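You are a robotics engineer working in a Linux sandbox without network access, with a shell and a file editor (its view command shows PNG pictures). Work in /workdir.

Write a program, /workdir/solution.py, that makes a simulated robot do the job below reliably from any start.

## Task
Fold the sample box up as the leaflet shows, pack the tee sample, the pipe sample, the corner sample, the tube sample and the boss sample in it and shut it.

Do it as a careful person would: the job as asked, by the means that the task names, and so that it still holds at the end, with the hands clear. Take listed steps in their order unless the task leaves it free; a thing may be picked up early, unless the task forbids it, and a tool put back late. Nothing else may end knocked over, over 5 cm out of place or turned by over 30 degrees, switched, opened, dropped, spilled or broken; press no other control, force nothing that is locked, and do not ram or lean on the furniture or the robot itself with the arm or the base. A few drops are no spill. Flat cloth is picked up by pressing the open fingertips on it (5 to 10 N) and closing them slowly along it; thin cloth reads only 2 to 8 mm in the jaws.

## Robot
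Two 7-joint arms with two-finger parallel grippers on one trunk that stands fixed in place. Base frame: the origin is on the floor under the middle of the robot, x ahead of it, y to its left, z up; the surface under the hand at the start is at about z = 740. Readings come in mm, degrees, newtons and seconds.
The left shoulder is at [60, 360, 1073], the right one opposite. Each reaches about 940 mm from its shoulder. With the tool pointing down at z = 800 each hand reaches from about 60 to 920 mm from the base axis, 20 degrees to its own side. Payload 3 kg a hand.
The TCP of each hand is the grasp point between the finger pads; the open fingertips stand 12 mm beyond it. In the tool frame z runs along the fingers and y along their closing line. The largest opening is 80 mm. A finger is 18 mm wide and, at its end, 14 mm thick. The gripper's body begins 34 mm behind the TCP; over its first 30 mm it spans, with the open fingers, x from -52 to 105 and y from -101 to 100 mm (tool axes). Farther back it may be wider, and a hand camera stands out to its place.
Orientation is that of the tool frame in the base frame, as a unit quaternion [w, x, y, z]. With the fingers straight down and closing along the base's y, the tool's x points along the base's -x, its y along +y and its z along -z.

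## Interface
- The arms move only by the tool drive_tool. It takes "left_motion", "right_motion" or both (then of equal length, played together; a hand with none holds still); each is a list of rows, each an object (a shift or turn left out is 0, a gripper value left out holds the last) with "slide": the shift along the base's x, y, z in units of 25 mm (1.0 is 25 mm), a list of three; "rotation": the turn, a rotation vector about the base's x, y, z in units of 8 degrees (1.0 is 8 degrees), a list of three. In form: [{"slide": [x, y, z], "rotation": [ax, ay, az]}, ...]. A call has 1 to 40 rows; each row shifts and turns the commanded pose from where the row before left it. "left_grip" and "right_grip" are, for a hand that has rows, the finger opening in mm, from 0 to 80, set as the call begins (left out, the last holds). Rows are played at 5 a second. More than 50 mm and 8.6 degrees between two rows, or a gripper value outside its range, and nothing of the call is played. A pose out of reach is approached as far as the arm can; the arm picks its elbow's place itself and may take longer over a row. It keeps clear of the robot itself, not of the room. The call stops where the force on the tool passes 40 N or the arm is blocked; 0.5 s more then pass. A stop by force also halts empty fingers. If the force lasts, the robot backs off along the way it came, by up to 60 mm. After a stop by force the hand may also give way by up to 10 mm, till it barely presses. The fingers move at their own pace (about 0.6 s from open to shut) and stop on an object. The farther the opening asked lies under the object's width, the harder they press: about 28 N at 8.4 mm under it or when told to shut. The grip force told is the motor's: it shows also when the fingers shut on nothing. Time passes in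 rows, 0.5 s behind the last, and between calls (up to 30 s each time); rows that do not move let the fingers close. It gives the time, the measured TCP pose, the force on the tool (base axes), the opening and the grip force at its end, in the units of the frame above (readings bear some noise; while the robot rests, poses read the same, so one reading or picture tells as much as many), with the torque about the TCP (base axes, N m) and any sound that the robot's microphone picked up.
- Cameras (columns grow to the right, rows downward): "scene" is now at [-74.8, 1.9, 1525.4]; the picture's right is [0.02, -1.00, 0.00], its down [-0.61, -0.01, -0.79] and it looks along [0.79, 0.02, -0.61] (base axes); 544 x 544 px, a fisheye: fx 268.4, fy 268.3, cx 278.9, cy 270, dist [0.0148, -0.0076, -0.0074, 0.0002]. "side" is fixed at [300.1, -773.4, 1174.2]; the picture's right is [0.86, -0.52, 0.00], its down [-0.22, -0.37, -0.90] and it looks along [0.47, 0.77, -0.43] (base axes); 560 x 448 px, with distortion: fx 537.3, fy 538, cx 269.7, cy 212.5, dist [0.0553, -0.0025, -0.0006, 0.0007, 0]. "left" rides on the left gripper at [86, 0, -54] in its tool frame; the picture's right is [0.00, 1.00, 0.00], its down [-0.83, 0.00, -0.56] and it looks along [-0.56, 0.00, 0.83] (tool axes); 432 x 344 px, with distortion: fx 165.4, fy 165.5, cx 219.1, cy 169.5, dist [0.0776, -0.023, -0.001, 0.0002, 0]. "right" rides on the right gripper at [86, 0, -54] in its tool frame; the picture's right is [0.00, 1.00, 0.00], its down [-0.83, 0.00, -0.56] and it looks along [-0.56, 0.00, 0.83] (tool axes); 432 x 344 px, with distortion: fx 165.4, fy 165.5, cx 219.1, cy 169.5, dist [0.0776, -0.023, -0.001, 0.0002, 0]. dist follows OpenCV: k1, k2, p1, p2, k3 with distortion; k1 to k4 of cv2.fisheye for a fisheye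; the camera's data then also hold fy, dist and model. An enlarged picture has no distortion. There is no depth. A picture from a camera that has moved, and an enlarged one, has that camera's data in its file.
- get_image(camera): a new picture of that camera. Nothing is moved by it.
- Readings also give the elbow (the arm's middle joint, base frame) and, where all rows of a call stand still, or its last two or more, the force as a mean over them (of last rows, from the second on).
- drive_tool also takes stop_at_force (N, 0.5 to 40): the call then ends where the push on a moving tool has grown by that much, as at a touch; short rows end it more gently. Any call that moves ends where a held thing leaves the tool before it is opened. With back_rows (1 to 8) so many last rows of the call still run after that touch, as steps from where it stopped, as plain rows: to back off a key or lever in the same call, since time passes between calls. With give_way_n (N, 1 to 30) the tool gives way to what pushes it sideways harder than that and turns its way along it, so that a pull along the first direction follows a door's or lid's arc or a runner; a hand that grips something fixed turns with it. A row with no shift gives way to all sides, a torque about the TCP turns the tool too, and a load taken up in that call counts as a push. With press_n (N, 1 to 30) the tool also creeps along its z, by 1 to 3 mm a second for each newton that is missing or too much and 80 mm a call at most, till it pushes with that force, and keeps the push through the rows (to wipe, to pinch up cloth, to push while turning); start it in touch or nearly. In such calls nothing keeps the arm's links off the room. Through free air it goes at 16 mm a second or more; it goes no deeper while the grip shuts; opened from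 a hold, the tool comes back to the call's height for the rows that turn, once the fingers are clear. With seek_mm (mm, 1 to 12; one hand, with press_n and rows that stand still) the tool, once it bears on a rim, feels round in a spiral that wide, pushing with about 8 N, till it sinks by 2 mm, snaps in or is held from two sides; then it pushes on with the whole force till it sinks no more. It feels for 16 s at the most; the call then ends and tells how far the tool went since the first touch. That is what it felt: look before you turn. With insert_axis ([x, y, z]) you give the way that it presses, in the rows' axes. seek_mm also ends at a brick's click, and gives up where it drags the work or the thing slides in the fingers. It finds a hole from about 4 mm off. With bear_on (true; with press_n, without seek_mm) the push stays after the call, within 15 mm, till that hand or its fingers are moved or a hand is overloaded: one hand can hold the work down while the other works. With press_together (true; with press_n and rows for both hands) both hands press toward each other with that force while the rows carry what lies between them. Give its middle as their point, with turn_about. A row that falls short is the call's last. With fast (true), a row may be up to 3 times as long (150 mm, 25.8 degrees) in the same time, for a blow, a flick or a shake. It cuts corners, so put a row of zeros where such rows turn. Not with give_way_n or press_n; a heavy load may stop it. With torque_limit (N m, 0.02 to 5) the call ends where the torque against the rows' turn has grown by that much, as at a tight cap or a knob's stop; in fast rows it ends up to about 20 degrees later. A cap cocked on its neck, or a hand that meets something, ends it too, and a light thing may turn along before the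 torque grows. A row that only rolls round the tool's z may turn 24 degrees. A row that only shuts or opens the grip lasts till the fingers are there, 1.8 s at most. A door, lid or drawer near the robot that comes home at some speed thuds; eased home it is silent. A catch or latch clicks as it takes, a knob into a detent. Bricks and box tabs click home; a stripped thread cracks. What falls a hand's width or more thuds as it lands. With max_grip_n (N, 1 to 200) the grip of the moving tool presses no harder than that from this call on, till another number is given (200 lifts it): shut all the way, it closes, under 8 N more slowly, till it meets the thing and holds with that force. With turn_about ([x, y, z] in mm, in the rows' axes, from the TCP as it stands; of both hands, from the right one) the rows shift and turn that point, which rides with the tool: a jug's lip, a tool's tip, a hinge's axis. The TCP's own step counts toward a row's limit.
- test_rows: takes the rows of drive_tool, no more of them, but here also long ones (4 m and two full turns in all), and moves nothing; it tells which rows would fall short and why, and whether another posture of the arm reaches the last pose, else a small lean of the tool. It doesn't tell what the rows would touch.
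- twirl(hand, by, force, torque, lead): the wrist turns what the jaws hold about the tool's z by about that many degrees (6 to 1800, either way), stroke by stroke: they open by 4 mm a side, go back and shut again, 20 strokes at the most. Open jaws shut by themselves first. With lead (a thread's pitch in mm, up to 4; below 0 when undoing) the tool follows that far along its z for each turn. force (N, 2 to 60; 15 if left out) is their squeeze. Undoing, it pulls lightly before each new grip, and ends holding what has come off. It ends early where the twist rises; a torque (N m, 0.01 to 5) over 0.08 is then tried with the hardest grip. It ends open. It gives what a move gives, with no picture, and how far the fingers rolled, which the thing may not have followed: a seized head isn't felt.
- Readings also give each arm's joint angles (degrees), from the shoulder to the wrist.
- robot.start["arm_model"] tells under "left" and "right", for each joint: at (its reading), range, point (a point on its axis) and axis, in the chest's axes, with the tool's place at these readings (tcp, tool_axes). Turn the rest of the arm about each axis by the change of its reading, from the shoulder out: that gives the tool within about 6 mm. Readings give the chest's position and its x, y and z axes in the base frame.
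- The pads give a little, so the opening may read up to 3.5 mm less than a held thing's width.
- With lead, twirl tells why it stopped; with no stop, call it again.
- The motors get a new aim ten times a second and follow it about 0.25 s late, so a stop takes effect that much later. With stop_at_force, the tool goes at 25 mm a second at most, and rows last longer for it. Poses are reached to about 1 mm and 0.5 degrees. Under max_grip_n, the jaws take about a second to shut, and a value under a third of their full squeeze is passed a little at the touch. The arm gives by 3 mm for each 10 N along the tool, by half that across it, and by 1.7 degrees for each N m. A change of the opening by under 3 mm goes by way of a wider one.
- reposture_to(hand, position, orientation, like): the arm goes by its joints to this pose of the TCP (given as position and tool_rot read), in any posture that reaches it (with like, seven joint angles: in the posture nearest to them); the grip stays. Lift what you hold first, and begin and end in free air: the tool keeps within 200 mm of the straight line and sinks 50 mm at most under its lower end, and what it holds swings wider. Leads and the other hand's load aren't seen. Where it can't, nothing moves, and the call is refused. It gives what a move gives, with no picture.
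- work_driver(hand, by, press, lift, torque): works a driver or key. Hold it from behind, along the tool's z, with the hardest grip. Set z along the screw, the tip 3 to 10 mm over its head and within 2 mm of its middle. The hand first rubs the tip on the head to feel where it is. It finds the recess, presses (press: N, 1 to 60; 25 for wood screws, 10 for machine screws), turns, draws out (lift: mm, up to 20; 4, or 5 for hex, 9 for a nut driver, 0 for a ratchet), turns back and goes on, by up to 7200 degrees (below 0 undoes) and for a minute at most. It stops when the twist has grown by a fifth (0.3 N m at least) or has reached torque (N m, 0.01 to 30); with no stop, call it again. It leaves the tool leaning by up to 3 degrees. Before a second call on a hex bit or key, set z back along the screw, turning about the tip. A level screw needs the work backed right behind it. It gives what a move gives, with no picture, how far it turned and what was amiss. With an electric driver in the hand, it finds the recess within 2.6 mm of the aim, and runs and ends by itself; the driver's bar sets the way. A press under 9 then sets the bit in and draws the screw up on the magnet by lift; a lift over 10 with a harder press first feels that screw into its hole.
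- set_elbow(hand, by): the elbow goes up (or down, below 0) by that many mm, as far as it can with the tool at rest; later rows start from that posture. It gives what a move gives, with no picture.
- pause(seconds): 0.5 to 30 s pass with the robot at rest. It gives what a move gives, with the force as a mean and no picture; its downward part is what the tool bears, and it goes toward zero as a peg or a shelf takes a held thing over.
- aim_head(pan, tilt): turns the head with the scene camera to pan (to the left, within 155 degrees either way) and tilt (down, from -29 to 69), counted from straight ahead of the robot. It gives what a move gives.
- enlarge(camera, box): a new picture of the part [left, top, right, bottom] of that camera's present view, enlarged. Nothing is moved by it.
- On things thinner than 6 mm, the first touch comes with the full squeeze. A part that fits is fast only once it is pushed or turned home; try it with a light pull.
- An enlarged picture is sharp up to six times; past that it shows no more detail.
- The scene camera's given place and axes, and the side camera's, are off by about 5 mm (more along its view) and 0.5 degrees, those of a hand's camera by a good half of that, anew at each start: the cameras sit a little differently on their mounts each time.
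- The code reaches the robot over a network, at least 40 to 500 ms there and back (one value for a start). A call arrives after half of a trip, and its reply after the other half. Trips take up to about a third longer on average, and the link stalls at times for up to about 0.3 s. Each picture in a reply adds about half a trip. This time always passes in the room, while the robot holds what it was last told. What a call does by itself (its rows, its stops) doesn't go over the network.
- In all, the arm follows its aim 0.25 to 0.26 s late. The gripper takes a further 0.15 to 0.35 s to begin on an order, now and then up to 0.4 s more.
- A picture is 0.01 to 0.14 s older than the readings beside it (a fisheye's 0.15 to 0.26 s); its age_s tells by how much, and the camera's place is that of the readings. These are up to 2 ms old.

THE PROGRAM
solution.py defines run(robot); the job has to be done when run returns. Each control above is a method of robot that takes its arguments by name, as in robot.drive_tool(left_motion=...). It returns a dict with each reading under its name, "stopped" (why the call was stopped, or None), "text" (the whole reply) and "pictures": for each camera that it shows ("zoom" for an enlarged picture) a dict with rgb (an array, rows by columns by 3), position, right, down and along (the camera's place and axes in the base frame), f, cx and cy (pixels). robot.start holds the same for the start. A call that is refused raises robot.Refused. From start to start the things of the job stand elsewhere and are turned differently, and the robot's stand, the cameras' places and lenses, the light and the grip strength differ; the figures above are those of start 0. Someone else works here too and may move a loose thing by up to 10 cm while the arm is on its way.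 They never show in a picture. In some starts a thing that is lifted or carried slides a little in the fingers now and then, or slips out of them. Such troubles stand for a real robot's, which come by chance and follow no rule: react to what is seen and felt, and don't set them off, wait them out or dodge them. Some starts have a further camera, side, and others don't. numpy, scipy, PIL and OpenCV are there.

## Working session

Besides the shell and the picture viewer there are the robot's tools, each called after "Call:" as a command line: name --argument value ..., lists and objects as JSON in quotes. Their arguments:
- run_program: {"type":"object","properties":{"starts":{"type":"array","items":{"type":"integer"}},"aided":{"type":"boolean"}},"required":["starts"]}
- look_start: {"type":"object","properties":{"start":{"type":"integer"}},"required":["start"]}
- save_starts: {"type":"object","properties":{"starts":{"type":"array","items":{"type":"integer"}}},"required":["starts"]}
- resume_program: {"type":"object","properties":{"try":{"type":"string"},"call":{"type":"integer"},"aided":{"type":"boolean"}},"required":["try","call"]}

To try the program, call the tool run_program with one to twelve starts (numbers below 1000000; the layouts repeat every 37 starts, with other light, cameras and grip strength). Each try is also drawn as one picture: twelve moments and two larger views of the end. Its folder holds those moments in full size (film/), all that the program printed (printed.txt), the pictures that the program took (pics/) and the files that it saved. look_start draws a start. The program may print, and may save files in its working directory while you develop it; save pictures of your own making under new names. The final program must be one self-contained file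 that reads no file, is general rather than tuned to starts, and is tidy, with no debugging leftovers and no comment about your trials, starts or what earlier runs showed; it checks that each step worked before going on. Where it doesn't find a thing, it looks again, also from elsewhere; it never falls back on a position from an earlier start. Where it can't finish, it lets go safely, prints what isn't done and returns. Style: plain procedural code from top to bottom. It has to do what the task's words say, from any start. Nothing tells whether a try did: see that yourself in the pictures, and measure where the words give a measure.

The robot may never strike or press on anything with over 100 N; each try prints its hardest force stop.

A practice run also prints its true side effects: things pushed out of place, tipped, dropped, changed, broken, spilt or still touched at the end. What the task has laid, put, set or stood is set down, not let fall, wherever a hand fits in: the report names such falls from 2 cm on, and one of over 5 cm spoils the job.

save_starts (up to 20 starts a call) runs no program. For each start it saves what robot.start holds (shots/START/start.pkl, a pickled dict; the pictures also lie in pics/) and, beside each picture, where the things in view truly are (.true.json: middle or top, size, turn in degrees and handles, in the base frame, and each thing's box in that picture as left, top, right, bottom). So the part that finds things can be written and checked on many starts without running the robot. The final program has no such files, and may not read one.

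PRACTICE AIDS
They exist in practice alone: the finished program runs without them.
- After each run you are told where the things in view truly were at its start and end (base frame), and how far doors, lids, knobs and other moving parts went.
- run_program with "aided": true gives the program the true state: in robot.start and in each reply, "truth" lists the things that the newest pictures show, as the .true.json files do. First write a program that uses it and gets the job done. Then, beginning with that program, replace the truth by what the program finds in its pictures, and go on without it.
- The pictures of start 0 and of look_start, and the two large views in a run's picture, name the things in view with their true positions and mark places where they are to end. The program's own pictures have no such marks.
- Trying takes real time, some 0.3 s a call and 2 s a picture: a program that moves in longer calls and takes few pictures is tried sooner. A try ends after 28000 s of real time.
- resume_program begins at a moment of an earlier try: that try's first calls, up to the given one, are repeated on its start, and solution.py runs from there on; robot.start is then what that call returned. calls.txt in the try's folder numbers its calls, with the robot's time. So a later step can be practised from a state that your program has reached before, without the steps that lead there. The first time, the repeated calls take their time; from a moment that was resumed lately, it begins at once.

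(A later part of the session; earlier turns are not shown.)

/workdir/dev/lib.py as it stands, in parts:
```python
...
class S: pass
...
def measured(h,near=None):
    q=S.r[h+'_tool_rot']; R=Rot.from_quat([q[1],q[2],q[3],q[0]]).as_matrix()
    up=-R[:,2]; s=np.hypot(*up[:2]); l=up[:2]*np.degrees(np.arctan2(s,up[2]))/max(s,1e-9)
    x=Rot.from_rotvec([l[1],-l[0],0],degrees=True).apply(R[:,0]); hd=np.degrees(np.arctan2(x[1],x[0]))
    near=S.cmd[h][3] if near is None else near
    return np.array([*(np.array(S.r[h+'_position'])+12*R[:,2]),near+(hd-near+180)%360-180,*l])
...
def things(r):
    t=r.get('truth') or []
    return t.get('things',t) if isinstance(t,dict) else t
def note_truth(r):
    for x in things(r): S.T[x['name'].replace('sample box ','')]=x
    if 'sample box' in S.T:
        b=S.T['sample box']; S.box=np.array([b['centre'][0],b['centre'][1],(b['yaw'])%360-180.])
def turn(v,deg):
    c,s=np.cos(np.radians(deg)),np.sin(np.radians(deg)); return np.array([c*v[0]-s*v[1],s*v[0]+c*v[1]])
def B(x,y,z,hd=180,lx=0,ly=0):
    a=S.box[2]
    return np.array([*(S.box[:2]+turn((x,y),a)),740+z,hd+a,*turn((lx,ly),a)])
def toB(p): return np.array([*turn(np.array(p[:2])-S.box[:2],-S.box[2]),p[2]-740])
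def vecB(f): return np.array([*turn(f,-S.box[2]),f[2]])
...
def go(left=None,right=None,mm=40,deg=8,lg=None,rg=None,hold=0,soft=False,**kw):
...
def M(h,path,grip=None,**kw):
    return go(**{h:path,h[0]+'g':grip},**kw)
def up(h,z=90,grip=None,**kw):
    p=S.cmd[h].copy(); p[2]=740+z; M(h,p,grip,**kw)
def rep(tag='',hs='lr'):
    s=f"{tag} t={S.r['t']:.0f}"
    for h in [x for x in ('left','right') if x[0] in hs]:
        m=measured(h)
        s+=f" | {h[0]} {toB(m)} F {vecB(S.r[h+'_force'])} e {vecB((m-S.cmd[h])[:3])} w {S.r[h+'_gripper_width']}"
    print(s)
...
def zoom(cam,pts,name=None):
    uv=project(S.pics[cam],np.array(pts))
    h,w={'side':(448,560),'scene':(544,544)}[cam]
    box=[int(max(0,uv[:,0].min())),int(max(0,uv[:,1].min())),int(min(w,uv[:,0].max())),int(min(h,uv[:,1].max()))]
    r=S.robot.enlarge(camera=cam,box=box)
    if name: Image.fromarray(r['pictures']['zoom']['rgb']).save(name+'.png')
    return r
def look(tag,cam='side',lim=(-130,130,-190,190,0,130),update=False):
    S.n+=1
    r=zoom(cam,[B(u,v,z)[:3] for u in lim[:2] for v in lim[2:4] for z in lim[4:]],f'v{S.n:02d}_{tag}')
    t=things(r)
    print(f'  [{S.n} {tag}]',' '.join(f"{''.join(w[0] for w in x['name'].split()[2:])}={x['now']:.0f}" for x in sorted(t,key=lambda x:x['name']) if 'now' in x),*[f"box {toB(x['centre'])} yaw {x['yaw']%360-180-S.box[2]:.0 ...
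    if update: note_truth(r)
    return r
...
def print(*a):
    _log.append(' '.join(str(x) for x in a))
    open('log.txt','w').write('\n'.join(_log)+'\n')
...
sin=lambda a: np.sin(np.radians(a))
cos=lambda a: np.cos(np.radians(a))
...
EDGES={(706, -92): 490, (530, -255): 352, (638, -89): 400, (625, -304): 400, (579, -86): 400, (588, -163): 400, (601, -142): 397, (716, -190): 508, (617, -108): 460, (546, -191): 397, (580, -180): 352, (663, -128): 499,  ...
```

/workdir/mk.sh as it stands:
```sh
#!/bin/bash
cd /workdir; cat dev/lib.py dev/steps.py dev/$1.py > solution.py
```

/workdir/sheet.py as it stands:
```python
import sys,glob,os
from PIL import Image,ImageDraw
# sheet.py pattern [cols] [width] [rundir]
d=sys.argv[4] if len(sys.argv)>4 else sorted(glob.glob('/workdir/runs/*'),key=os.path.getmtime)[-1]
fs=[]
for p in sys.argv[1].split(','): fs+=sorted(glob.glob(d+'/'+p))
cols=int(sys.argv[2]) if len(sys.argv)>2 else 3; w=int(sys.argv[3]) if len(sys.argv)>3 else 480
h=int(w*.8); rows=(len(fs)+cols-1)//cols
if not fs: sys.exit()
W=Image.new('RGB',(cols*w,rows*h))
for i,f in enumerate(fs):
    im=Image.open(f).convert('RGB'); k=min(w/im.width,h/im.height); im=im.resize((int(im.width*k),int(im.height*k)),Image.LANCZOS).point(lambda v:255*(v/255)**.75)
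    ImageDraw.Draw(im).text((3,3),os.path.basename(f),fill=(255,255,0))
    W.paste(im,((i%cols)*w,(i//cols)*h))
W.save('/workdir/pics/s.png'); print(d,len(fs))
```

```bash
cd /workdir && python3 sheet.py 'v1[3-8]*.png' 3 520 runs/034_start29; for s in 5 1 25; do echo == $s; cut -c1-170 runs/034_start$s/log.txt | grep -v 'torque\|^ear\|^twist\|twist\]\|^\[\|^90\|^over\|over\]\|^hold\|^drag\|way \[' | head -42; done
```

```text
runs/034_start29 6
== 5
edge 400 box [ 588. -163.  -31.] 5
  stopped: stopped in row 3 (right hand): the force on the tool passed its limit at 40 N (the reading
 box [76. 39.] -31
  stopped: stopped in row 3 (right hand): the force on the tool passed its limit at 40 N (the reading
 box [35. 14.] -25
 box [20.  4.] -22
  stopped: stopped in row 2 (right hand): the force on the tool passed its limit at 40 N (the reading
 box [17. -1.] -20
 box [12. -2.] -18
 box [11. -1.] -17
  [1 90] bw=0 fw=0 lbe=0 lfe=0 ls=0 rbe=0 rfe=0 rs=87 wt=0 box [1.  0.3 1. ] yaw -1 tilt 0
rbe=-6 rfe=-6 rs=83 box [1.  0.3] -1
table t=120 | r [159.7  11.3   2.6] F [-1.6 -0.3  4.6] e [0. 0. 0.] w 0.0
push t=126 | l [-37.3  29.6   4.6] F [-4.9  2.7 20.2] e [ 0.7 -0.4 11.4] w 0.1 | r [156.3  10.8   2.7] F [8.9 0.7 2.4] e [0. 0. 0.] w 0.0
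lift t=129 | l [-37.6  29.4   4.6] F [-5.1  2.8 20.9] e [ 0.4 -0.6 11.4] w 0.1 | r [134.   10.1  44.2] F [ 6.6 -4.2  2.4] e [2.2 0.1 1.3] w 0.0
  [3 stage1] bw=0 fw=0 iw=0 lbe=0 lfe=0 ls=24 rfe=-6 rs=83 wt=0 box [ 0.3 -1.   1. ] yaw 0 tilt 0
  [4 90] bw=0 fw=0 iw=0 lbe=0 lfe=0 ls=90 rfe=-6 rs=83 wt=0 box [ 0.6 -1.9  1. ] yaw 0 tilt 0
lbe=-7 lfe=-7 ls=83 rs=83 box [ 0.3 -1. ] 0
work pose [ 511. -205.    0.] 735.396491696826
pinched t=162 | r [ 94.3 -55.   32.1] F [0.8 0.6 1.3] e [1.3 0.  0.1] w 2.9
moved t=165 | r [ 94.1 -54.4  32.2] F [0.6 0.4 0.5] e [1.1 0.6 0.2] w 2.9
  [6 moved] bw=-0 fw=0 lbe=-7 lfe=-7 llw=0 ls=83 l=0 rbe=-6 rs=83 box [3. 0. 2.] yaw 0 tilt 0
lbe=92 lfe=-7 ls=84 rbe=-6 rfe=-6 box [1. 0.] 0
lbe=92 lfe=-7 rbe=91 rfe=-6 rs=83 box [1. 0.] 0
lbe=92 lfe=92 ls=84 box [0. 0.] 0
lbe=92 rfe=92 rs=84 box [0. 0.] 0
pinched t=310 | r [ 93.9 -44.7  29.6] F [-1.1 -0.6  0.8] e [ 1.9  0.3 -0.4] w 2.6
  [11 tilt] bw=10 fw=0 iw=0 lbe=91 lfe=92 llw=0 ls=90 rbe=91 wt=-0 box [ 3. -1. 15.] yaw 0 tilt 10
under t=318 | l [ 77.7 177.3  67.7] F [-0.1 -0.4 -0.2] e [ 0.7 -1.9  0. ] w 0.0 | r [ 94.5 -50.5  35.7] F [ 0.3 -1.   0.7] e [ 2.5  0.2 -0.2] w 2.6
  [12 under] bw=9 fw=-2 iw=-2 lbe=91 lfe=92 llw=0 ls=90 rbe=91 wt=-2 box [ 3. -2. 15.] yaw 0 tilt 9
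down t=320 | l [ 77.5 164.3  60.7] F [-0.7 -0.7 -0.1] e [ 0.5 -1.4 -1. ] w 0.0 | r [ 94.2 -44.5  29.5] F [-2.2 -0.5  7.4] e [2.2 0.5 2.5] w 2.6
  [13 90] bw=0 fw=0 iw=-0 lbe=91 lfe=92 ls=89 rbe=91 rfe=91 wt=-0 box [2. 0. 1.] yaw 0 tilt 0
  [14 rest] bw=0 fw=0 iw=-0 lbe=91 lfe=92 ls=89 rbe=91 rfe=91 wt=-0 box [2. 0. 1.] yaw 0 tilt 0
180 t=342 | l [25.4 85.7 56.4] F [0.2 0.6 0.6] e [ 0.4 -1.3 -0.9] w 70.0 | r [ 92.4 -44.6  29.4] F [-0.9  1.   7.1] e [2.4 0.4 2.4] w 2.6
  [15 180] bw=0 fw=0 iw=-0 lbe=91 lfe=92 ls=89 rfe=91 rs=83 wt=-0 box [0. 0. 1.] yaw 0 tilt 0
z12 t=345 | l [25.6 77.8 10.9] F [-0.4  0.2 -0.4] e [ 0.6 -1.2 -1.1] w 70.0 | r [ 92.4 -44.6  29.4] F [-1.6 -0.4  6.4] e [2.4 0.4 2.4] w 2.6
  [16 z12] bw=0 fw=0 iw=-0 lbe=91 lfe=92 ls=89 rfe=91 rs=83 wt=-0 box [0. 0. 1.] yaw 0 tilt 0
shut t=353 | l [25.7 77.9 10.9] F [-0.3 -0.3  0.8] e [ 0.7 -1.1 -1.1] w 2.2 | r [   1.9 -340.1  129. ] F [ 0.  -0.6 -0.1] e [ 1.9 -0.1 -1. ] w 29.8
  [17 shut] fw=0 iw=-0 lbe=91 lfe=90 ls=84 lf=0 rfe=91 rs=83 wt=-0 box [1. 0. 2.] yaw 0 tilt 0
lbe=91 lfe=90 ls=84 rfe=91 rs=83 box [1. 0.] 0
front t=358 | l [ 0.1 76.4 20.6] F [0.5 0.  0.5] e [ 0.1 -2.1 -1.4] w 0.0
moved t=361 | l [ 0.4 77.8 21. ] F [-0.7  0.4  0.7] e [ 0.4 -0.7 -1. ] w 0.0
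== 1
edge 352 box [ 530. -255.   30.] 5
 box [13. -3.] 25
 box [0. 0.] 23
 box [-3.  0.] 22
 box [-4.  0.] 22
 box [-5.  0.] 21
 box [-6. -1.] 21
  [1 90] bw=0 fw=0 lbe=0 lfe=0 ls=0 rbe=0 rfe=0 rs=85 wt=0 box [2.2 0.2 1. ] yaw 0 tilt 0
rs=82 box [1.3 0.6] 0
table t=131 | r [159.    8.1   2.6] F [-1.3 -1.4  5.5] e [0. 0. 0.] w 0.0
push t=137 | l [-39.3  27.5   4.6] F [-2.8  6.7 23. ] e [-1.3 -2.5 11.3] w 0.0 | r [155.7   9.1   2.3] F [11.  -0.1  2. ] e [0. 0. 0.] w 0.0
lift t=140 | l [-39.7  27.    4.6] F [-2.5  5.6 22.2] e [-1.7 -3.  11.4] w 0.0 | r [133.3   8.3  44. ] F [ 6.1 -1.2  1.8] e [ 1.6 -1.7  1.2] w 0.0
  [3 stage1] bw=0 fw=0 iw=-0 lbe=0 lfe=0 ls=24 rfe=-1 rs=82 wt=0 box [-0.7 -1.9  1. ] yaw 0 tilt 0
  [4 90] bw=0 fw=0 iw=-0 lbe=0 lfe=0 ls=89 rfe=-1 rs=82 wt=0 box [ 0.2 -2.2  1. ] yaw 0 tilt 0
lbe=-4 lfe=-4 ls=83 rs=82 box [ 0.6 -1.3] 0
work pose [ 458. -200.   20.] 667.7051993311087
pinched t=176 | r [ 94.2 -54.5  33.5] F [ 0.1 -0.   0. ] e [1.2 0.5 1.5] w 2.3
moved t=179 | r [ 93.2 -54.   33.4] F [0.7 1.2 2.4] e [0.2 1.  1.4] w 2.3
  [6 moved] bw=0 iw=0 lbe=-4 lfe=-4 llw=0 ls=83 l=-0 rbe=-1 rs=82 box [1.6 1.5 1. ] yaw 0 tilt 0
lbe=92 lfe=-4 ls=83 box [ 0.9 -0.3] 0
lbe=92 lfe=-4 rbe=92 rs=82 box [0. 0.] 0
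lbe=92 lfe=91 ls=83 box [0. 0.] 0
lbe=92 rfe=91 rs=82 box [ 0.6 -1.3] 0
pinched t=330 | r [ 92.6 -44.8  30.5] F [0.9 0.  0.3] e [0.6 0.2 0.5] w 2.7
  [11 tilt] bw=9 fw=0 iw=0 lbe=92 lfe=91 llw=0 ls=90 rbe=92 wt=-0 box [ 0.9 -0.3 16. ] yaw 0 tilt 9
under t=339 | l [ 78.  179.4  67.2] F [0.2 3.3 0.3] e [ 1.   0.2 -0.5] w 0.0 | r [ 91.9 -52.2  36.9] F [ 0.6 -3.2  0.9] e [-0.1 -1.4  1. ] w 2.9
  [12 under] bw=8 fw=14 iw=7 lbe=92 lfe=91 llw=0 ls=90 rbe=92 wt=8 box [ 0.3 -2.2 16. ] yaw 0 tilt 10
down t=341 | l [ 78.1 165.7  61.4] F [-0.   3.4  2.8] e [ 1.1  0.  -0.3] w 0.0 | r [ 92.5 -46.   30.1] F [-3.2 -3.3  7.3] e [ 0.5 -1.   3.1] w 2.8
  text: left hand out of reach, approached as far as the arm can: row 8 (row 8: the arm would meet the other arm; short by 4.0 mm and 0.0 degrees)
ABORT reach
  [13 abort] bw=0 fw=61 iw=6 lbe=92 lfe=91 ls=89 rbe=92 rfe=91 wt=7 box [-0.7 -1.9  1. ] yaw 1 tilt 0
== 25
edge 493 box [ 675. -276.   28.] 5
 box [17. -3.] 22
 box [ 9. -1.] 20
 box [5. 0.] 18
 box [3. 0.] 18
 box [1. 0.] 17
 box [0. 0.] 16
  [1 90] bw=0 fw=0 lbe=0 lfe=0 ls=0 rbe=0 rfe=0 rs=84 wt=0 box [ 2.9 -0.8  1. ] yaw 0 tilt 0
rs=81 box [ 1.  -0.3] 1
table t=140 | r [159.7  10.6   2.4] F [-1.4 -1.1  4.8] e [0. 0. 0.] w 0.0
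push t=148 | l [-38.5  28.2   4.7] F [-2.8  4.  19.8] e [-0.5 -1.8 11.5] w 0.0 | r [155.3  11.2   2.4] F [12.8 -1.4  2.2] e [0. 0. 0.] w 0.0
lift t=151 | l [-39.7  27.8   4.8] F [-5.1  3.  18.8] e [-1.7 -2.2 11.6] w 0.0 | r [133.3  11.1  43.5] F [ 6.3 -1.9  1.4] e [1.5 1.1 0.6] w 0.0
  [3 stage1] bw=0 fw=0 iw=-0 lbe=0 lfe=0 ls=24 rfe=-1 rs=81 wt=-0 box [-1.5 -1.6  1. ] yaw 0 tilt 0
  [4 90] bw=0 fw=0 iw=-0 lbe=0 lfe=0 ls=90 rfe=-1 rs=81 wt=-0 box [-0.6 -1.9  1. ] yaw 0 tilt 0
lbe=-5 lfe=-5 ls=83 rs=81 box [-1.2 -0.7] -1
work pose [ 564. -250.   30.] 763.523541868523
pinched t=189 | r [ 92.3 -55.7  32.2] F [-0.1 -0.2  2.3] e [-0.7 -0.7  0.2] w 2.7
moved t=192 | r [ 92.4 -55.6  32.6] F [-0.3 -0.2  0.2] e [-0.6 -0.6  0.6] w 2.7
  [6 moved] bw=-0 fw=0 lbe=-5 lfe=-5 llw=0 ls=83 l=0 rbe=-1 rs=81 box [1.  1.7 2. ] yaw 0 tilt 0
bw=-2 fw=-1 lbe=81 lfe=-5 ls=72 box [-15.5   3.2] 0
bw=-1 lbe=73 lfe=-5 box [-8.4  1.4] -2
lbe=73 lfe=48 rlw=1 box [ 5.3 -2.8] -7
lbe=73 rfe=92 rlw=1 rs=82 box [0. 0.] 0
pinched t=355 | r [ 91.4 -44.8  30.1] F [-0.2  0.4  0.1] e [-0.6  0.2  0.1] w 2.9
  [11 tilt] bw=2 fw=0 iw=0 lbe=73 lfe=48 llw=0 ls=90 l=5 wt=0 box [ 1.2 -2.6 17. ] yaw 0 tilt 7
under t=364 | l [ 77.3 179.7  65.9] F [-0.1  2.3 -1.7] e [ 0.3  0.5 -1.8] w 0.0 | r [ 91.9 -54.1  39.5] F [ 0.4 -2.8  5.9] e [-0.1 -3.3  3.6] w 2.9
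  [12 under] bw=2 fw=4 iw=13 lbe=73 lfe=48 llw=0 ls=89 l=5 wt=17 box [-0.3 -6.3 17. ] yaw 0 tilt 8
down t=368 | l [ 76.8 165.1  61.1] F [ 0.8 -0.4 -0.2] e [-0.2 -0.6 -0.5] w 0.0 | r [ 91.4 -46.2  30. ] F [-1.7 -0.5  6.5] e [-0.6 -1.2  3. ] w 2.9
  text: left hand out of reach, approached as far as the arm can: row 11 (row 11: the arm would meet the other arm; short by 6.0 mm and 0.0 degrees)
ABORT reach
  [13 abort] bw=0 fw=1 iw=-1 lbe=73 lfe=48 llw=0 ls=90 rfe=92 wt=13 box [-0.7 -1.9  1. ] yaw 0 tilt 0
```

View /workdir/pics/s.png

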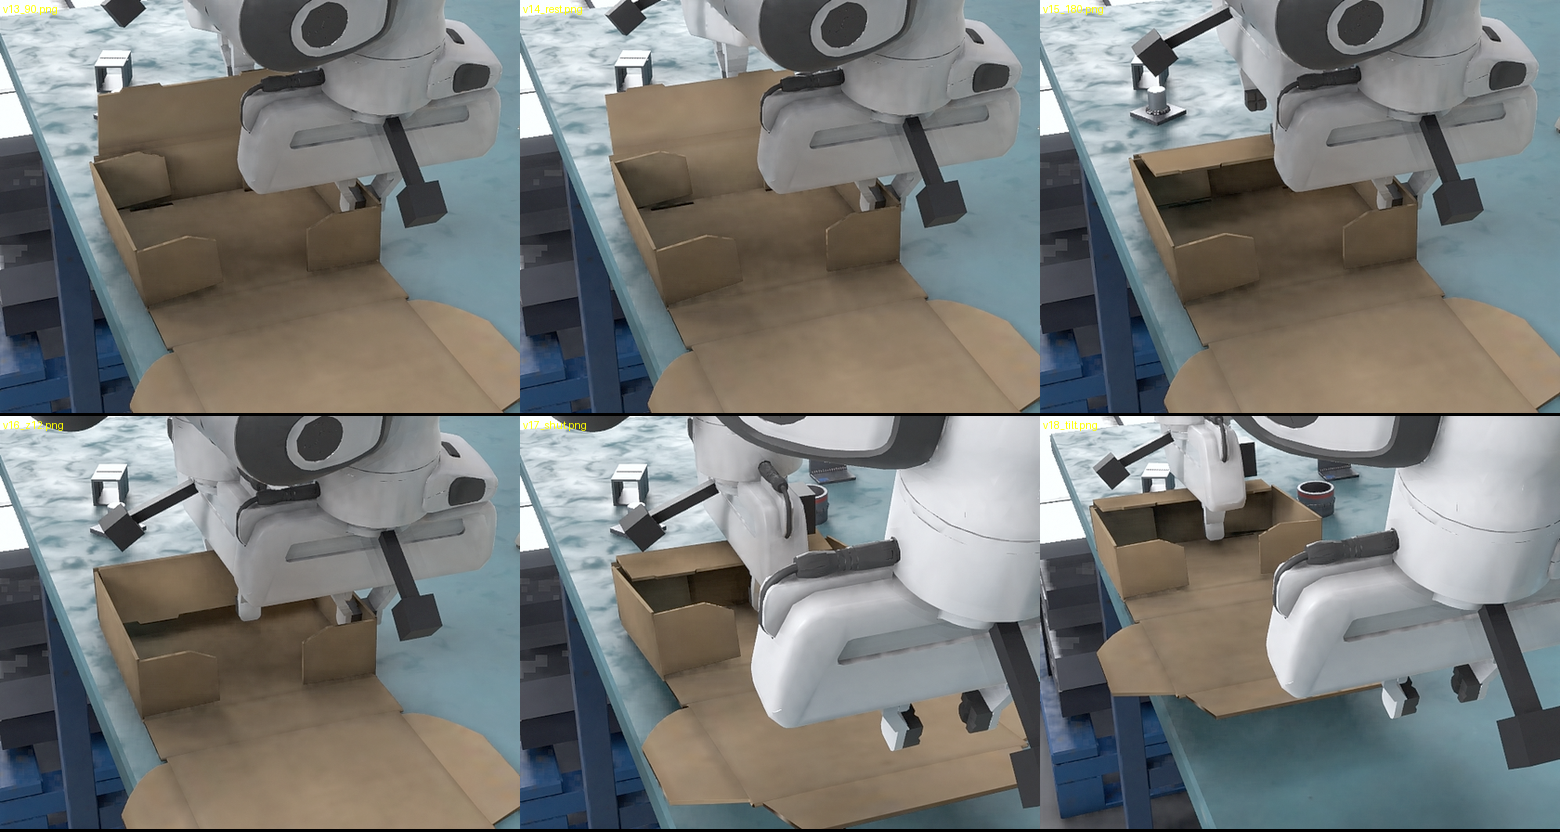

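```bash
cd /workdir
cat > dev/steps.py <<'EOF'
def low(lx,ly,hd):
    "how far the lowest corner of the shut fingertips lies under their middle"
    a,b=turn((lx,ly),-hd)
    return 7*abs(sin(a))+12*abs(sin(b))
def hover(h,x,y,hd,lx,ly,grip=0,z0=3):
    z=z0+.3+low(lx,ly,hd)
    M(h,[B(x,y,90,hd,lx,ly)],grip)
    M(h,[B(x,y,z+3,hd,lx,ly)],hold=1)
def bear(h,force=24):
    p=S.cmd[h].copy(); p[2]-=5
    M(h,p,mm=1); p=p.copy(); p[2]-=force/2.2-2
    M(h,p,mm=2,hold=2); rep('hold',h[0])
def press(h,x,y,hd,lx,ly,force=24,grip=0,z0=3):
    hover(h,x,y,hd,lx,ly,grip,z0); bear(h,force)
def pushing(th,L,d,beta,w=9,lead=0):
    "tip middle (out, up from the hinge) of a finger leaning out by beta that holds a panel at th"
    t=np.array([cos(th),sin(th)]); n=np.array([sin(th),-cos(th)]); a=np.array([sin(beta),cos(beta)]); e=np.array([-cos(beta),sin(beta)])
    if th+beta<90: return L*t+1.5*n-d*a-(w-lead)*e
    c=(L-d)*t+(1.5-lead)*n
    return c-w*e+n*max(0,2*w*(n@e))
FLAT=[(-93,93,-328,191),(-143,143,-138,138),(-130,130,-278,-139)]
def gap(pose,rects):
    d=1e9
    for s in S.samples:
        x,y=turn(s-pose[:2],-pose[2])
        d=min(d,*[np.hypot(max(a-x,0,x-b),max(c-y,0,y-e)) for a,b,c,e in rects])
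    return d
def reach(pose,x,y): return np.linalg.norm(pose[:2]+turn((x,y),pose[2])-(60,360))
def setup():
    S.edge=min(EDGES.items(),key=lambda kv:np.hypot(*(S.box[:2]-kv[0])))[1]
    S.samples=[np.array(v['centre'][:2]) for k,v in S.T.items() if k.endswith(' sample')]
    print('edge',S.edge,'box',S.box,len(S.samples))
def drag(force=12):
    h='right'
    for _ in range(6):
        a=S.box.copy(); dx=S.edge+113*abs(cos(a[2]))-14*abs(sin(a[2]))-a[0]
        if dx>-6: return
        def score(w): return min(52,*[gap(p+(q-p)*t,FLAT) for p,q in zip([a]+w,w) for t in np.linspace(.2,1,9)])
        ways=[[a+[dx*f,-k,0],a+[dx,-k,0]] for k in range(0,200,10) for f in (1,.5,0)]
        way=max(ways,key=lambda w:round(score(w)/3)); print('  way',way,round(score(way)))
        hover(h,0,-10,180-a[2],0,0)
        M(h,S.cmd[h],hold=5,press_n=force,soft=True)
        M(h,[S.cmd[h]+[*(w-a)[:2]*1.08,0,0,0,0] for w in way],mm=4,press_n=force,soft=True); up(h,60,hold=1); S.cmd[h]=measured(h); print('drag',state(True))
def work_pose():
    best=None
    for yaw in (0,5,10):
        for x in range(max(S.edge+62,455),S.edge+114,8):
            for y in range(-120,-400,-4):
                p=np.array([x,y,yaw],float)
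                if gap(p,FLAT)>=54: break
            c=max(0,reach(p,67,43)-770)*5+abs(x-S.edge-110)*.2+yaw
            if best is None or c<best[0]: best=c,p
    return best[1]
def hold_base(s):
    if s>0: hover('left',-38,30,180,-9,12)
    else: hover('right',38,-25,min(360,380-S.box[2]),9,-12)
def hook_fold(h,hinge,out,L,hd,a0,d0,end,side=0,holder=None,dwell=25):
    "hinge: point on the crease; out: direction of the flat panel; side: lean along the crease"
    o=turn((1,0),out); t=turn((0,1),out)
    def P(u,z,beta): return B(*(hinge+u*o),1.5+z,hd,*(beta*o+side*t))
    def A(th,lead=1.5,back=0):
        beta=np.interp(th,[70,140],[18,32]); u,z=pushing(th,L,np.interp(th,[30,60] if a0 else [0,30],[d0,11]),beta,9,lead)
        return P(u+back,z,beta)
    p=A(a0,0,10); p[2]=785
    M(h,[p,A(a0,0,10)],0,hold=1)
    if holder: bear(holder,28)
    M(h,[A(a0,0)]+[A(t) for t in range(a0+4,91,5)],mm=8); rep('90')
    M(h,[A(t) for t in list(range(95,end,5))+[end]],mm=14,hold=dwell); rep('over'); look('over',at=hinge)
    M(h,[A(t,0) for t in range(end,89,-10)]+[A(80,0,10),P(40,80,12)],mm=15)
def park(h):
    k=1 if h=='left' else -1
    p=S.cmd[h].copy(); p[2]=840; M(h,[p,np.array([S.box[0],S.box[1]+k*330,900,180-k*90,0,0])])
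def friction_lift(hinge,out,L,hd,side):
    h='right'; o=turn((1,0),out); t=turn((0,1),out); lw=7*abs(sin(side))
    def Q(u,z): return B(*(hinge+(u+12.5)*o),z+lw,hd,*(side*t))
    M(h,[Q(L+7,100),Q(L+4,3.5)],0,hold=1)
    M(h,Q(L+4,3.5),hold=8,press_n=4,soft=True); rep('table',h[0]); z=toB(measured(h))[2]-lw
    S.cmd[h]=Q(L+4,z)
    bear('left',30)
    M(h,[Q(L-4,z)],mm=1,press_n=4,hold=1); rep('push'); S.cmd[h]=Q(L-4,-2)
    F=vecB(S.r['right_force'])[:2]@o; k=4+np.clip((10-F)/2.2,0,4)
    def A(a): return Q(L*cos(a)+1.5*sin(a)-np.interp(a,[16,44],[k,3]),L*sin(a)-1)
    M(h,[Q(L-k,-2)]*2+[A(t) for t in (6,13,20,26,32,38,44,50,55)],mm=10); rep('lift')
    M(h,[Q(L+6,45),Q(L+8,70)],hold=1); look('stage1',at=hinge); S.cmd[h]=measured(h)
def carry(h,G,goal,lift=1):
    a=S.box.copy(); goal=np.array(goal,float); path=[]
    for k in np.linspace(0,1,12)[1:]:
        S.box=a+(goal-a)*k; path.append(B(G[0],G[1],G[2]+lift*(k<1),*G[3:]))
    M(h,path,mm=15,deg=4,hold=2); rep('moved',h[0])
def move_blank(s,goal,y=-55):
    h='right'
    M(h,[B(s*96,y,100,270),B(s*96,y,32,270)],60,mm=25)
    M(h,B(s*94,y,32,270),0,hold=5); rep('pinched','r')
    carry(h,(s*94,y,32,270),goal)
    M(h,B(s*94,y,32,270),40,hold=3); up(h,100); print(state(True))
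def twist_ear(h,s,e,end=155,a0=0):
    def Q(a,z=34,r=49):
        hd=90*e+s*e*a
        return B(s*92+r*cos(hd),e*78.2+r*sin(hd),z,hd+{(1,-1):360,(-1,-1):180,(1,1):0,(-1,1):0}[s,e])
    M(h,[Q(a0,100)],50); M(h,Q(a0),mm=25)
    M(h,Q(a0),0,hold=4); w=S.r[h+'_gripper_width']
    M(h,[Q(a) for a in list(range(a0+5,end,5))+[end]],hold=25)
    M(h,[Q(a) for a in range(end-10,92,-10)]+[Q(92)])
    M(h,Q(92),30,hold=3); up(h,100); print('ear',w,state(True))
def state(update=False):
    r=zoom('side',[B(u,v,z)[:3] for u in (-140,140) for v in (-250,150) for z in (0,60)])
    t={x['name'].replace('sample box ',''):x for x in things(r)}
    b=t.get('sample box')
    s=' '.join(f"{''.join(w[0] for w in k.split())}={x['now']:.0f}" for k,x in sorted(t.items()) if abs(x.get('now',0))>1)
    if b: s+=f" box {toB(b['centre'])[:2]} {(b['yaw']-S.box[2])%360-180:.0f}"
    if update: note_truth(r)
    return s
def tilted(p,a,y0=-81.5):
    "box-frame pose p=(x,y,z,hd,lx,ly) with the front end raised by a about the line y=y0"
    y,z=turn((p[1]-y0,p[2]),a)
    return B(p[0],y0+y,z,p[3],p[4],p[5]-a)
G=(92,-46,33,270,0,-18)
def front_wall():
    M('right',[B(95,G[1],100,*G[3:]),B(95,*G[1:])],50,mm=25)
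    M('right',B(*G),0,hold=4); rep('pinched','r')
    M('right',tilted(G,10),mm=4,deg=2,hold=1)
    def A(th,tilt=0,lead=1.5,x=50,beta=20,grip=0,d=14):
        hy,hz=turn((163,1.5),tilt); u,z=pushing(th,110,d,beta,12.5+grip/2,lead)
        return B(x,hy-81.5+u,hz+z,180,0,beta)
    p=A(10,10,-18); p[2]=840
    M('left',[p,A(10,10,-18)],0,hold=1)
    M('left',[A(t,10,3) for t in (10,13,16,20,25,30)],mm=5); rep('under'); look('under')
    go(left=[A(30+(10-t)*1.5,t,3) for t in (8,6,4,2,0,0)],right=[tilted(G,t) for t in (8,6,4,2,0)]+[B(G[0],G[1],G[2]-4,*G[3:])],mm=8); rep('down')
    M('left',[A(t,x=np.interp(t,[50,80],[50,10])) for t in range(50,91,5)],mm=10,hold=15); rep('90'); look('90')
    M('left',[A(t,0,0,10) for t in range(80,44,-10)]+[A(45,0,-15,10)],mm=15,hold=1)
def roll_over():
    W=70; x=0
    def A(th,lead=1.5):
        u,z=pushing(th,107,12,8,12.5+W/2,lead); return B(x,81.5+u,1.5+z,180,0,8)
    def C(ps):
        beta=np.interp(ps,[130,180],[8,0]); a=(ps+90)/2; u,z=pushing(ps,49.2,12,beta,6.25,1.5)
        return B(x,81.5+6.7*cos(a)+u+(W/2+6.25)*cos(beta),52.6+6.7*sin(a)+z-(W/2+6.25)*sin(beta),180,0,beta)
    print(state(True))
    p=A(45,-15); q=p.copy(); q[:2]+=turn((0,10),S.box[2])
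    M('left',q,mm=15); M('left',p,W,hold=3)
    M('left',[A(t) for t in range(45,91,5)],mm=12); rep('90')
    M('left',[C(t) for t in range(95,181,5)],mm=10); rep('180')
    M('left',[B(x,80,45,180),B(x,80,30,180),B(x,80,12,180)],mm=5); rep('z12'); look('z12')
    M('left',B(x,77,12,180),40,hold=3); rep('w40')
    M('left',B(x,77,12,180),0,hold=8); rep('shut'); look('shut')
    M('right',S.cmd['right'],30,hold=3); M('right',[B(92,-60,100,*G[3:]),B(0,-340,130,270,0,-18)])
    M('left',B(x,78.5,14,180),24,hold=3); print(state(True))
def move_tray(goal):
    G=(0,78.5,22,180,0,0)
    M('left',B(*G),24); M('left',B(*G),0,hold=4); rep('front','l')
    carry('left',G,goal); M('left',B(*G),24,hold=3); up('left',100); print(state(True))
def to_tray():
    setup(); drag()
    hold_base(-1); M('left',B(-160,120,120,180,-12,8)); hook_fold('left',np.array([-91.5,5]),180,51.5,180,0,22,148,-8,'right'); park('left'); up('right',100); print(state(True))
    p=work_pose(); print('work pose',p,reach(p,67,43)); move_blank(-1,p)
    M('right',B(170,-60,120,270))
    hold_base(1); friction_lift(np.array([91.5,10]),0,51.5,270,-14); hook_fold('right',np.array([91.5,-5]),0,51.5,180,20,7,148,-8); park('left'); print(state(True))
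    M('right',B(0,-120,110,270))
    press('left',0,170,90,0,8,force=20)
    twist_ear('right',1,-1)
    twist_ear('right',-1,-1)
    up('left',120)
    press('right',0,-180,270,0,-15,force=20)
    twist_ear('left',1,1)
    twist_ear('left',-1,1)
    up('right',120); M('left',B(0,220,140,180))
    front_wall(); roll_over()
    g=S.box*[1,1,0]+[0,130,0]; g[0]=S.edge+110
    while gap(g,[(-93,93,-328,110)])<60: g[1]-=3
    move_tray(g)
def pack():
    h='left'; side=1
    for name,slot,opening,width in (('corner',(48,30),30,5),('tee',(-48,30),30,5),('boss',(0,30),40,16),('tube',(-32,-30),55,30),('pipe',(30,-30),66,42)):
        t=S.T[name+' sample']; c=np.array(t['centre'][:2]); yaw=t['yaw'] if name!='pipe' else 90
        hd=(yaw-20)%180+20; off=np.zeros(2)
        if name=='corner':
            off=turn((0,13.5),yaw); side=1 if abs((hd-yaw+180)%360-180)<90 else -1
        if name in('corner','tee'): slot=(slot[0]*side,slot[1])
        p=np.array([*(c+off),752,hd,0,0]); q=p+[0,0,80,0,0,0]
        M(h,q,opening); M(h,p,mm=20); M(h,p,0,hold=4); M(h,q,mm=20,hold=3); w=S.r['left_gripper_width']
        d=turn(off,90-hd)
        M(h,B(slot[0]+d[0],slot[1]+d[1],92,90)); M(h,B(slot[0]+d[0],slot[1]+d[1],19,90),mm=20)
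        M(h,B(slot[0]+d[0],slot[1]+d[1],14.5,90),mm=2,hold=2); rep(f'{name} {w} set','l')
        M(h,S.cmd[h],S.r['left_gripper_width']+9,hold=3); up(h,92)
    look('packed')
def crease_lid():
    M('left',B(0,78.5,100,180),24); move_tray((S.edge+100,60,0))
    # flap
    hover('left',0,-185,90,0,5)
    friction_lift(np.array([0,-285.6]),270,42.9,180,0); hook_fold('right',np.array([0,-285.6]),270,42.9,270,20,7,172); up('left',100); print(state(True))
    # far wing
    M('right',B(170,-260,120,270)); hover('left',-38,-205,180,-12,0)
    friction_lift(np.array([86.8,-210]),0,43.2,270,-14); hook_fold('right',np.array([86.8,-215]),0,43.2,180,20,7,162,0); park('left'); print(state(True))
    # near wing
    M('right',B(60,-205,120,270)); hover('right',30,-205,360,12,0); M('left',B(-160,-100,120,180,-12,0))
    hook_fold('left',np.array([-86.8,-205]),180,43.2,180,0,22,162,0,'right'); park('left'); up('right',100); print(state(True))
EOF
python3 - <<'EOF'
s=open('/workdir/dev/lib.py').read()
s=s.replace("def look(tag,cam='side',lim=(-130,130,-190,190,0,130),update=False):\n    S.n+=1\n","def look(tag,cam='side',lim=(-130,130,-190,190,0,130),update=False,at=None):\n    S.n+=1\n    if at is not None and at[1]<-100: lim=(-130,130,-340,0,0,130)\n")
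s=s.replace("    r=S.robot.enlarge(camera=cam,box=box)\n","    r=S.robot.enlarge(camera=cam,box=box)\n    if 'heard' in r['text']: print('  zoom text:',r['text'][-100:])\n")
s=s.replace("for x in sorted(t,key=lambda x:x['name']) if 'now' in x)","for x in sorted(t,key=lambda x:x['name']) if abs(x.get('now',0))>1)")
open('/workdir/dev/lib.py','w').write(s)
EOF
cat > dev/e11.py <<'EOF'
def main():
    to_tray(); pack(); crease_lid(); look('end',lim=(-130,130,-340,100,0,130))
EOF
./mk.sh e11
```

```text
(no output)
```

Call:
run_program --starts '[10,29,5]' --aided true

```text
start 10: the program ran to its end; ended at 452 s after 176 calls; force stops 1, the hardest at 40 N; side effects: sample box inner is still touched; picture: runs/035_start10/film.png
truly, at the start (base frame, mm): sample box middle [580.0, -180.0, 741.0], turned -178.0 degrees; tee sample middle [473.0, 99.0, 755.0], turned 21.0 degrees; sample box inside top [580.0, -182.0, 743.0], turned -178.0 degrees; pipe sample middle [426.0, 270.0, 755.0], turned 73.0 degrees; corner sample middle [703.0, 52.0, 755.0], turned 73.0 degrees; tube sample middle [616.0, 116.0, 755.0], turned -82.0 degrees; boss sample middle [539.0, 154.0, 754.0], turned 12.0 degrees; sample box right side middle [463.0, -185.0, 741.0], turned to 0.0 degrees (shut 90.0, open 0.0); sample box right back ear middle [468.0, -292.0, 741.0], turned to 0.0 degrees (shut 90.0, open 0.0); sample box right front ear middle [458.0, -78.0, 741.0], turned to -0.0 degrees (shut 90.0, open 0.0); sample box back wall middle [584.0, -288.0, 741.0], turned to -0.0 degrees (shut 90.0, open 0.0); sample box front wall middle [575.0, -73.0, 741.0], turned to -0.0 degrees (shut 90.0, open 0.0); sample box wall top middle [574.0, -44.0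, 741.0], turned to -0.0 degrees (shut 90.0, open 0.0); sample box inner wall middle [573.0, -16.0, 741.0], turned to -0.0 degrees (shut 90.0, open 0.0); sample box left side middle [697.0, -175.0, 741.0], turned to 0.0 degrees (shut 90.0, open 0.0); sample box right lid wing middle [482.0, -397.0, 741.0], turned to 0.0 degrees (shut 90.0, open 0.0)
truly, at the end (base frame, mm): sample box middle [477.0, -57.0, 741.0], turned 170.0 degrees; tee sample middle [418.0, -30.0, 758.0], turned 90.0 degrees; sample box inside top [476.0, -59.0, 743.0], turned 170.0 degrees; pipe sample middle [498.0, -87.0, 758.0], turned 72.0 degrees; corner sample middle [513.0, -28.0, 758.0], turned 90.0 degrees; tube sample middle [435.0, -88.0, 758.0], turned -90.0 degrees; boss sample middle [467.0, -29.0, 757.0], turned -90.0 degrees; sample box inner wall middle [491.0, 29.0, 791.0], turned to 63.6 degrees (shut 90.0, open 0.0); sample box wall top middle [496.0, 55.0, 784.0], turned to 57.8 degrees (shut 90.0, open 0.0); sample box front wall middle [493.0, 40.0, 761.0], turned to 50.0 degrees (shut 90.0, open 0.0); sample box right front ear middle [428.0, 29.0, 767.0], turned to 92.3 degrees (shut 90.0, open 0.0); sample box left front ear middle [551.0, 9.0, 767.0], turned to 90.4 degrees (shut 90.0, open 0.0); sample box right side middle [386.0, -42.0, 767.0], turned to 89.7 degrees (shut 90.0, open 0.0); sample box left side middle [567.0, -72.0, 767.0], turned to 89.9 degrees (shut 90.0, open 0.0); sample box right back ear middle [401.0, -124.0, 767.0], turned to 89.6 degrees (shut 90.0, open 0.0); sample box left back ear middle [526.0, -145.0, 767.0], turned to 89.8 degrees (shut 90.0, open 0.0)
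truly, parts that move: sample box right side turns from 90 (shut) to 0 (open) degrees: 0 at the start, 0 to 141.6 on the way, 89.7 at the end; sample box right back ear turns from 90 (shut) to 0 (open) degrees: 0 at the start, -14.5 to 154.3 on the way, 89.6 at the end; sample box right front ear turns from 90 (shut) to 0 (open) degrees: -0 at the start, -14.5 to 155.5 on the way, 92.3 at the end; sample box back wall turns from 90 (shut) to 0 (open) degrees: -0 at the start, -0.8 to 9.7 on the way, 0 at the end; sample box front wall turns from 90 (shut) to 0 (open) degrees: -0 at the start, -0.2 to 90.7 on the way, 50 at the end; sample box wall top turns from 90 (shut) to 0 (open) degrees: -0 at the start, -0.2 to 97.1 on the way, 57.8 at the end; sample box inner wall turns from 90 (shut) to 0 (open) degrees: -0 at the start, -0 to 109.2 on the way, 63.6 at the end; sample box left side turns from 90 (shut) to 0 (open) degrees: 0 at the start, 0 to 144 on the way, 89.9 at the end

start 29: the program ran to its end; ended at 363 s after 135 calls; force stops 1, the hardest at 40 N; side effects: tee sample was let fall 5 cm into its place; picture: runs/035_start29/film.png
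truly, at the start (base frame, mm): sample box middle [620.0, -215.0, 741.0], turned 171.0 degrees; tee sample middle [785.0, 103.0, 755.0], turned -44.0 degrees; sample box inside top [619.0, -217.0, 743.0], turned 171.0 degrees; pipe sample middle [651.0, 98.0, 755.0], turned 74.0 degrees; corner sample middle [717.0, 198.0, 755.0], turned 1.0 degrees; tube sample middle [496.0, 219.0, 755.0], turned 68.0 degrees; boss sample middle [483.0, 128.0, 754.0], turned 120.0 degrees; sample box back wall middle [602.0, -321.0, 741.0], turned to -0.0 degrees (shut 90.0, open 0.0); sample box left back ear middle [717.0, -340.0, 741.0], turned to 0.0 degrees (shut 90.0, open 0.0); sample box left side middle [735.0, -234.0, 741.0], turned to 0.0 degrees (shut 90.0, open 0.0); sample box lid middle [585.0, -421.0, 741.0], turned to 0.0 degrees (shut 90.0, open 0.0); sample box right back ear middle [487.0, -301.0, 741.0], turned to 0.0 degrees (shut 90.0, open 0.0); sample box right side middle [504.0, -196.0, 741.0], turned to 0.0 degrees (shut 90.0, open 0.0); sample box front wall middle [637.0, -109.0, 741.0], turned to -0.0 degrees (shut 90.0, open 0.0); sample box left lid wing middle [690.0, -442.0, 741.0], turned to 0.0 degrees (shut 90.0, open 0.0); sample box left front ear middle [753.0, -128.0, 741.0], turned to -0.0 degrees (shut 90.0, open 0.0)
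truly, at the end (base frame, mm): sample box middle [540.0, -21.0, 741.0], turned 178.0 degrees; tee sample middle [779.0, 98.0, 755.0], turned -45.0 degrees; sample box inside top [540.0, -22.0, 743.0], turned 178.0 degrees; pipe sample middle [652.0, 99.0, 755.0], turned 74.0 degrees; corner sample middle [467.0, -7.0, 758.0], turned -90.0 degrees; tube sample middle [496.0, 219.0, 755.0], turned 68.0 degrees; boss sample middle [483.0, 128.0, 754.0], turned 120.0 degrees; sample box left front ear middle [608.0, 56.0, 770.0], turned to 88.1 degrees (shut 90.0, open 0.0); sample box lid flap middle [529.0, -327.0, 742.0], turned to 0.2 degrees (shut 90.0, open 0.0); sample box left side middle [634.0, -24.0, 767.0], turned to 83.5 degrees (shut 90.0, open 0.0); sample box inner wall middle [543.0, 70.0, 799.0], turned to 59.1 degrees (shut 90.0, open 0.0); sample box wall top middle [544.0, 93.0, 785.0], turned to 42.8 degrees (shut 90.0, open 0.0); sample box front wall middle [544.0, 77.0, 762.0], turned to 51.3 degrees (shut 90.0, open 0.0); sample box lid middle [532.0, -230.0, 741.0], turned to -0.0 degrees (shut 90.0, open 0.0); sample box left back ear middle [603.0, -101.0, 770.0], turned to 90.2 degrees (shut 90.0, open 0.0); sample box right lid wing middle [426.0, -229.0, 742.0], turned to 0.7 degrees (shut 90.0, open 0.0)
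truly, parts that move: sample box back wall turns from 90 (shut) to 0 (open) degrees: -0 at the start, -0.8 to 9.5 on the way, 0 at the end; sample box left back ear turns from 90 (shut) to 0 (open) degrees: 0 at the start, -18.4 to 155.1 on the way, 90.2 at the end; sample box left side turns from 90 (shut) to 0 (open) degrees: 0 at the start, 0 to 142.9 on the way, 83.5 at the end; sample box lid turns from 90 (shut) to 0 (open) degrees: 0 at the start, -0.1 to 0.1 on the way, -0 at the end; sample box right back ear turns from 90 (shut) to 0 (open) degrees: 0 at the start, -19.7 to 154.9 on the way, 90 at the end; sample box right side turns from 90 (shut) to 0 (open) degrees: 0 at the start, 0 to 143.3 on the way, 67.2 at the end; sample box front wall turns from 90 (shut) to 0 (open) degrees: -0 at the start, -0 to 91.1 on the way, 51.3 at the end; sample box left lid wing turns from 90 (shut) to 0 (open) degrees: 0 at the start, 0 to 0.2 on the way, 0.2 at the end

start 5: the program ran to its end; ended at 321 s after 126 calls; force stops 1, the hardest at 40 N; side effects: sample box is still touched; sample box front is still touched; sample box inner is still touched; sample box roll is still touched; picture: runs/035_start5/film.png
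truly, at the start (base frame, mm): sample box middle [588.0, -163.0, 741.0], turned 149.0 degrees; tee sample middle [467.0, 293.0, 755.0], turned 113.0 degrees; sample box inside top [588.0, -164.0, 743.0], turned 149.0 degrees; pipe sample middle [635.0, 157.0, 755.0], turned -98.0 degrees; corner sample middle [689.0, 85.0, 755.0], turned -143.0 degrees; tube sample middle [441.0, 49.0, 755.0], turned -23.0 degrees; boss sample middle [493.0, 128.0, 754.0], turned -62.0 degrees; sample box back wall middle [533.0, -255.0, 741.0], turned to -0.0 degrees (shut 90.0, open 0.0); sample box left back ear middle [634.0, -314.0, 741.0], turned to 0.0 degrees (shut 90.0, open 0.0); sample box left side middle [689.0, -223.0, 741.0], turned to 0.0 degrees (shut 90.0, open 0.0); sample box right back ear middle [433.0, -194.0, 741.0], turned to 0.0 degrees (shut 90.0, open 0.0); sample box lid middle [481.0, -342.0, 741.0], turned to 0.0 degrees (shut 90.0, open 0.0); sample box right side middle [488.0, -102.0, 741.0], turned to 0.0 degrees (shut 90.0, open 0.0); sample box left lid wing middle [570.0, -400.0, 741.0], turned to 0.0 degrees (shut 90.0, open 0.0); sample box front wall middle [644.0, -71.0, 741.0], turned to -0.0 degrees (shut 90.0, open 0.0); sample box right lid wing middle [388.0, -290.0, 741.0], turned to 0.0 degrees (shut 90.0, open 0.0)
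truly, at the end (base frame, mm): sample box middle [661.0, 120.0, 772.0], turned 36.0 degrees; tee sample middle [467.0, 293.0, 755.0], turned 113.0 degrees; sample box inside top [660.0, 121.0, 774.0], turned 36.0 degrees; pipe sample middle [635.0, 157.0, 755.0], turned -98.0 degrees; corner sample middle [693.0, 83.0, 761.0], turned -150.0 degrees; tube sample middle [441.0, 49.0, 755.0], turned -23.0 degrees; boss sample middle [493.0, 128.0, 754.0], turned -62.0 degrees; sample box inner wall middle [700.0, 66.0, 796.0], turned to 68.5 degrees (shut 90.0, open 0.0); sample box front wall middle [711.0, 51.0, 786.0], turned to 87.1 degrees (shut 90.0, open 0.0); sample box wall top middle [712.0, 50.0, 813.0], turned to 78.3 degrees (shut 90.0, open 0.0); sample box right front ear middle [759.0, 91.0, 788.0], turned to 89.4 degrees (shut 90.0, open 0.0); sample box left front ear middle [659.0, 17.0, 787.0], turned to 89.4 degrees (shut 90.0, open 0.0); sample box right side middle [737.0, 171.0, 798.0], turned to 89.2 degrees (shut 90.0, open 0.0); sample box left side middle [589.0, 63.0, 797.0], turned to 89.8 degrees (shut 90.0, open 0.0); sample box right back ear middle [668.0, 217.0, 809.0], turned to 90.3 degrees (shut 90.0, open 0.0); sample box left back ear middle [565.0, 143.0, 808.0], turned to 88.0 degrees (shut 90.0, open 0.0)
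truly, parts that move: sample box back wall turns from 90 (shut) to 0 (open) degrees: -0 at the start, -2.7 to 9.2 on the way, -2.7 at the end; sample box left back ear turns from 90 (shut) to 0 (open) degrees: 0 at the start, -20.9 to 155 on the way, 88 at the end; sample box left side turns from 90 (shut) to 0 (open) degrees: 0 at the start, 0 to 143.8 on the way, 89.8 at the end; sample box right back ear turns from 90 (shut) to 0 (open) degrees: 0 at the start, -18.1 to 155 on the way, 90.3 at the end; sample box lid turns from 90 (shut) to 0 (open) degrees: 0 at the start, -0.1 to 0.8 on the way, 0 at the end; sample box right side turns from 90 (shut) to 0 (open) degrees: 0 at the start, 0 to 142.8 on the way, 89.2 at the end; sample box left lid wing turns from 90 (shut) to 0 (open) degrees: 0 at the start, 0 to 0.2 on the way, 0.2 at the end; sample box front wall turns from 90 (shut) to 0 (open) degrees: -0 at the start, -0.7 to 91.1 on the way, 87.1 at the end
```

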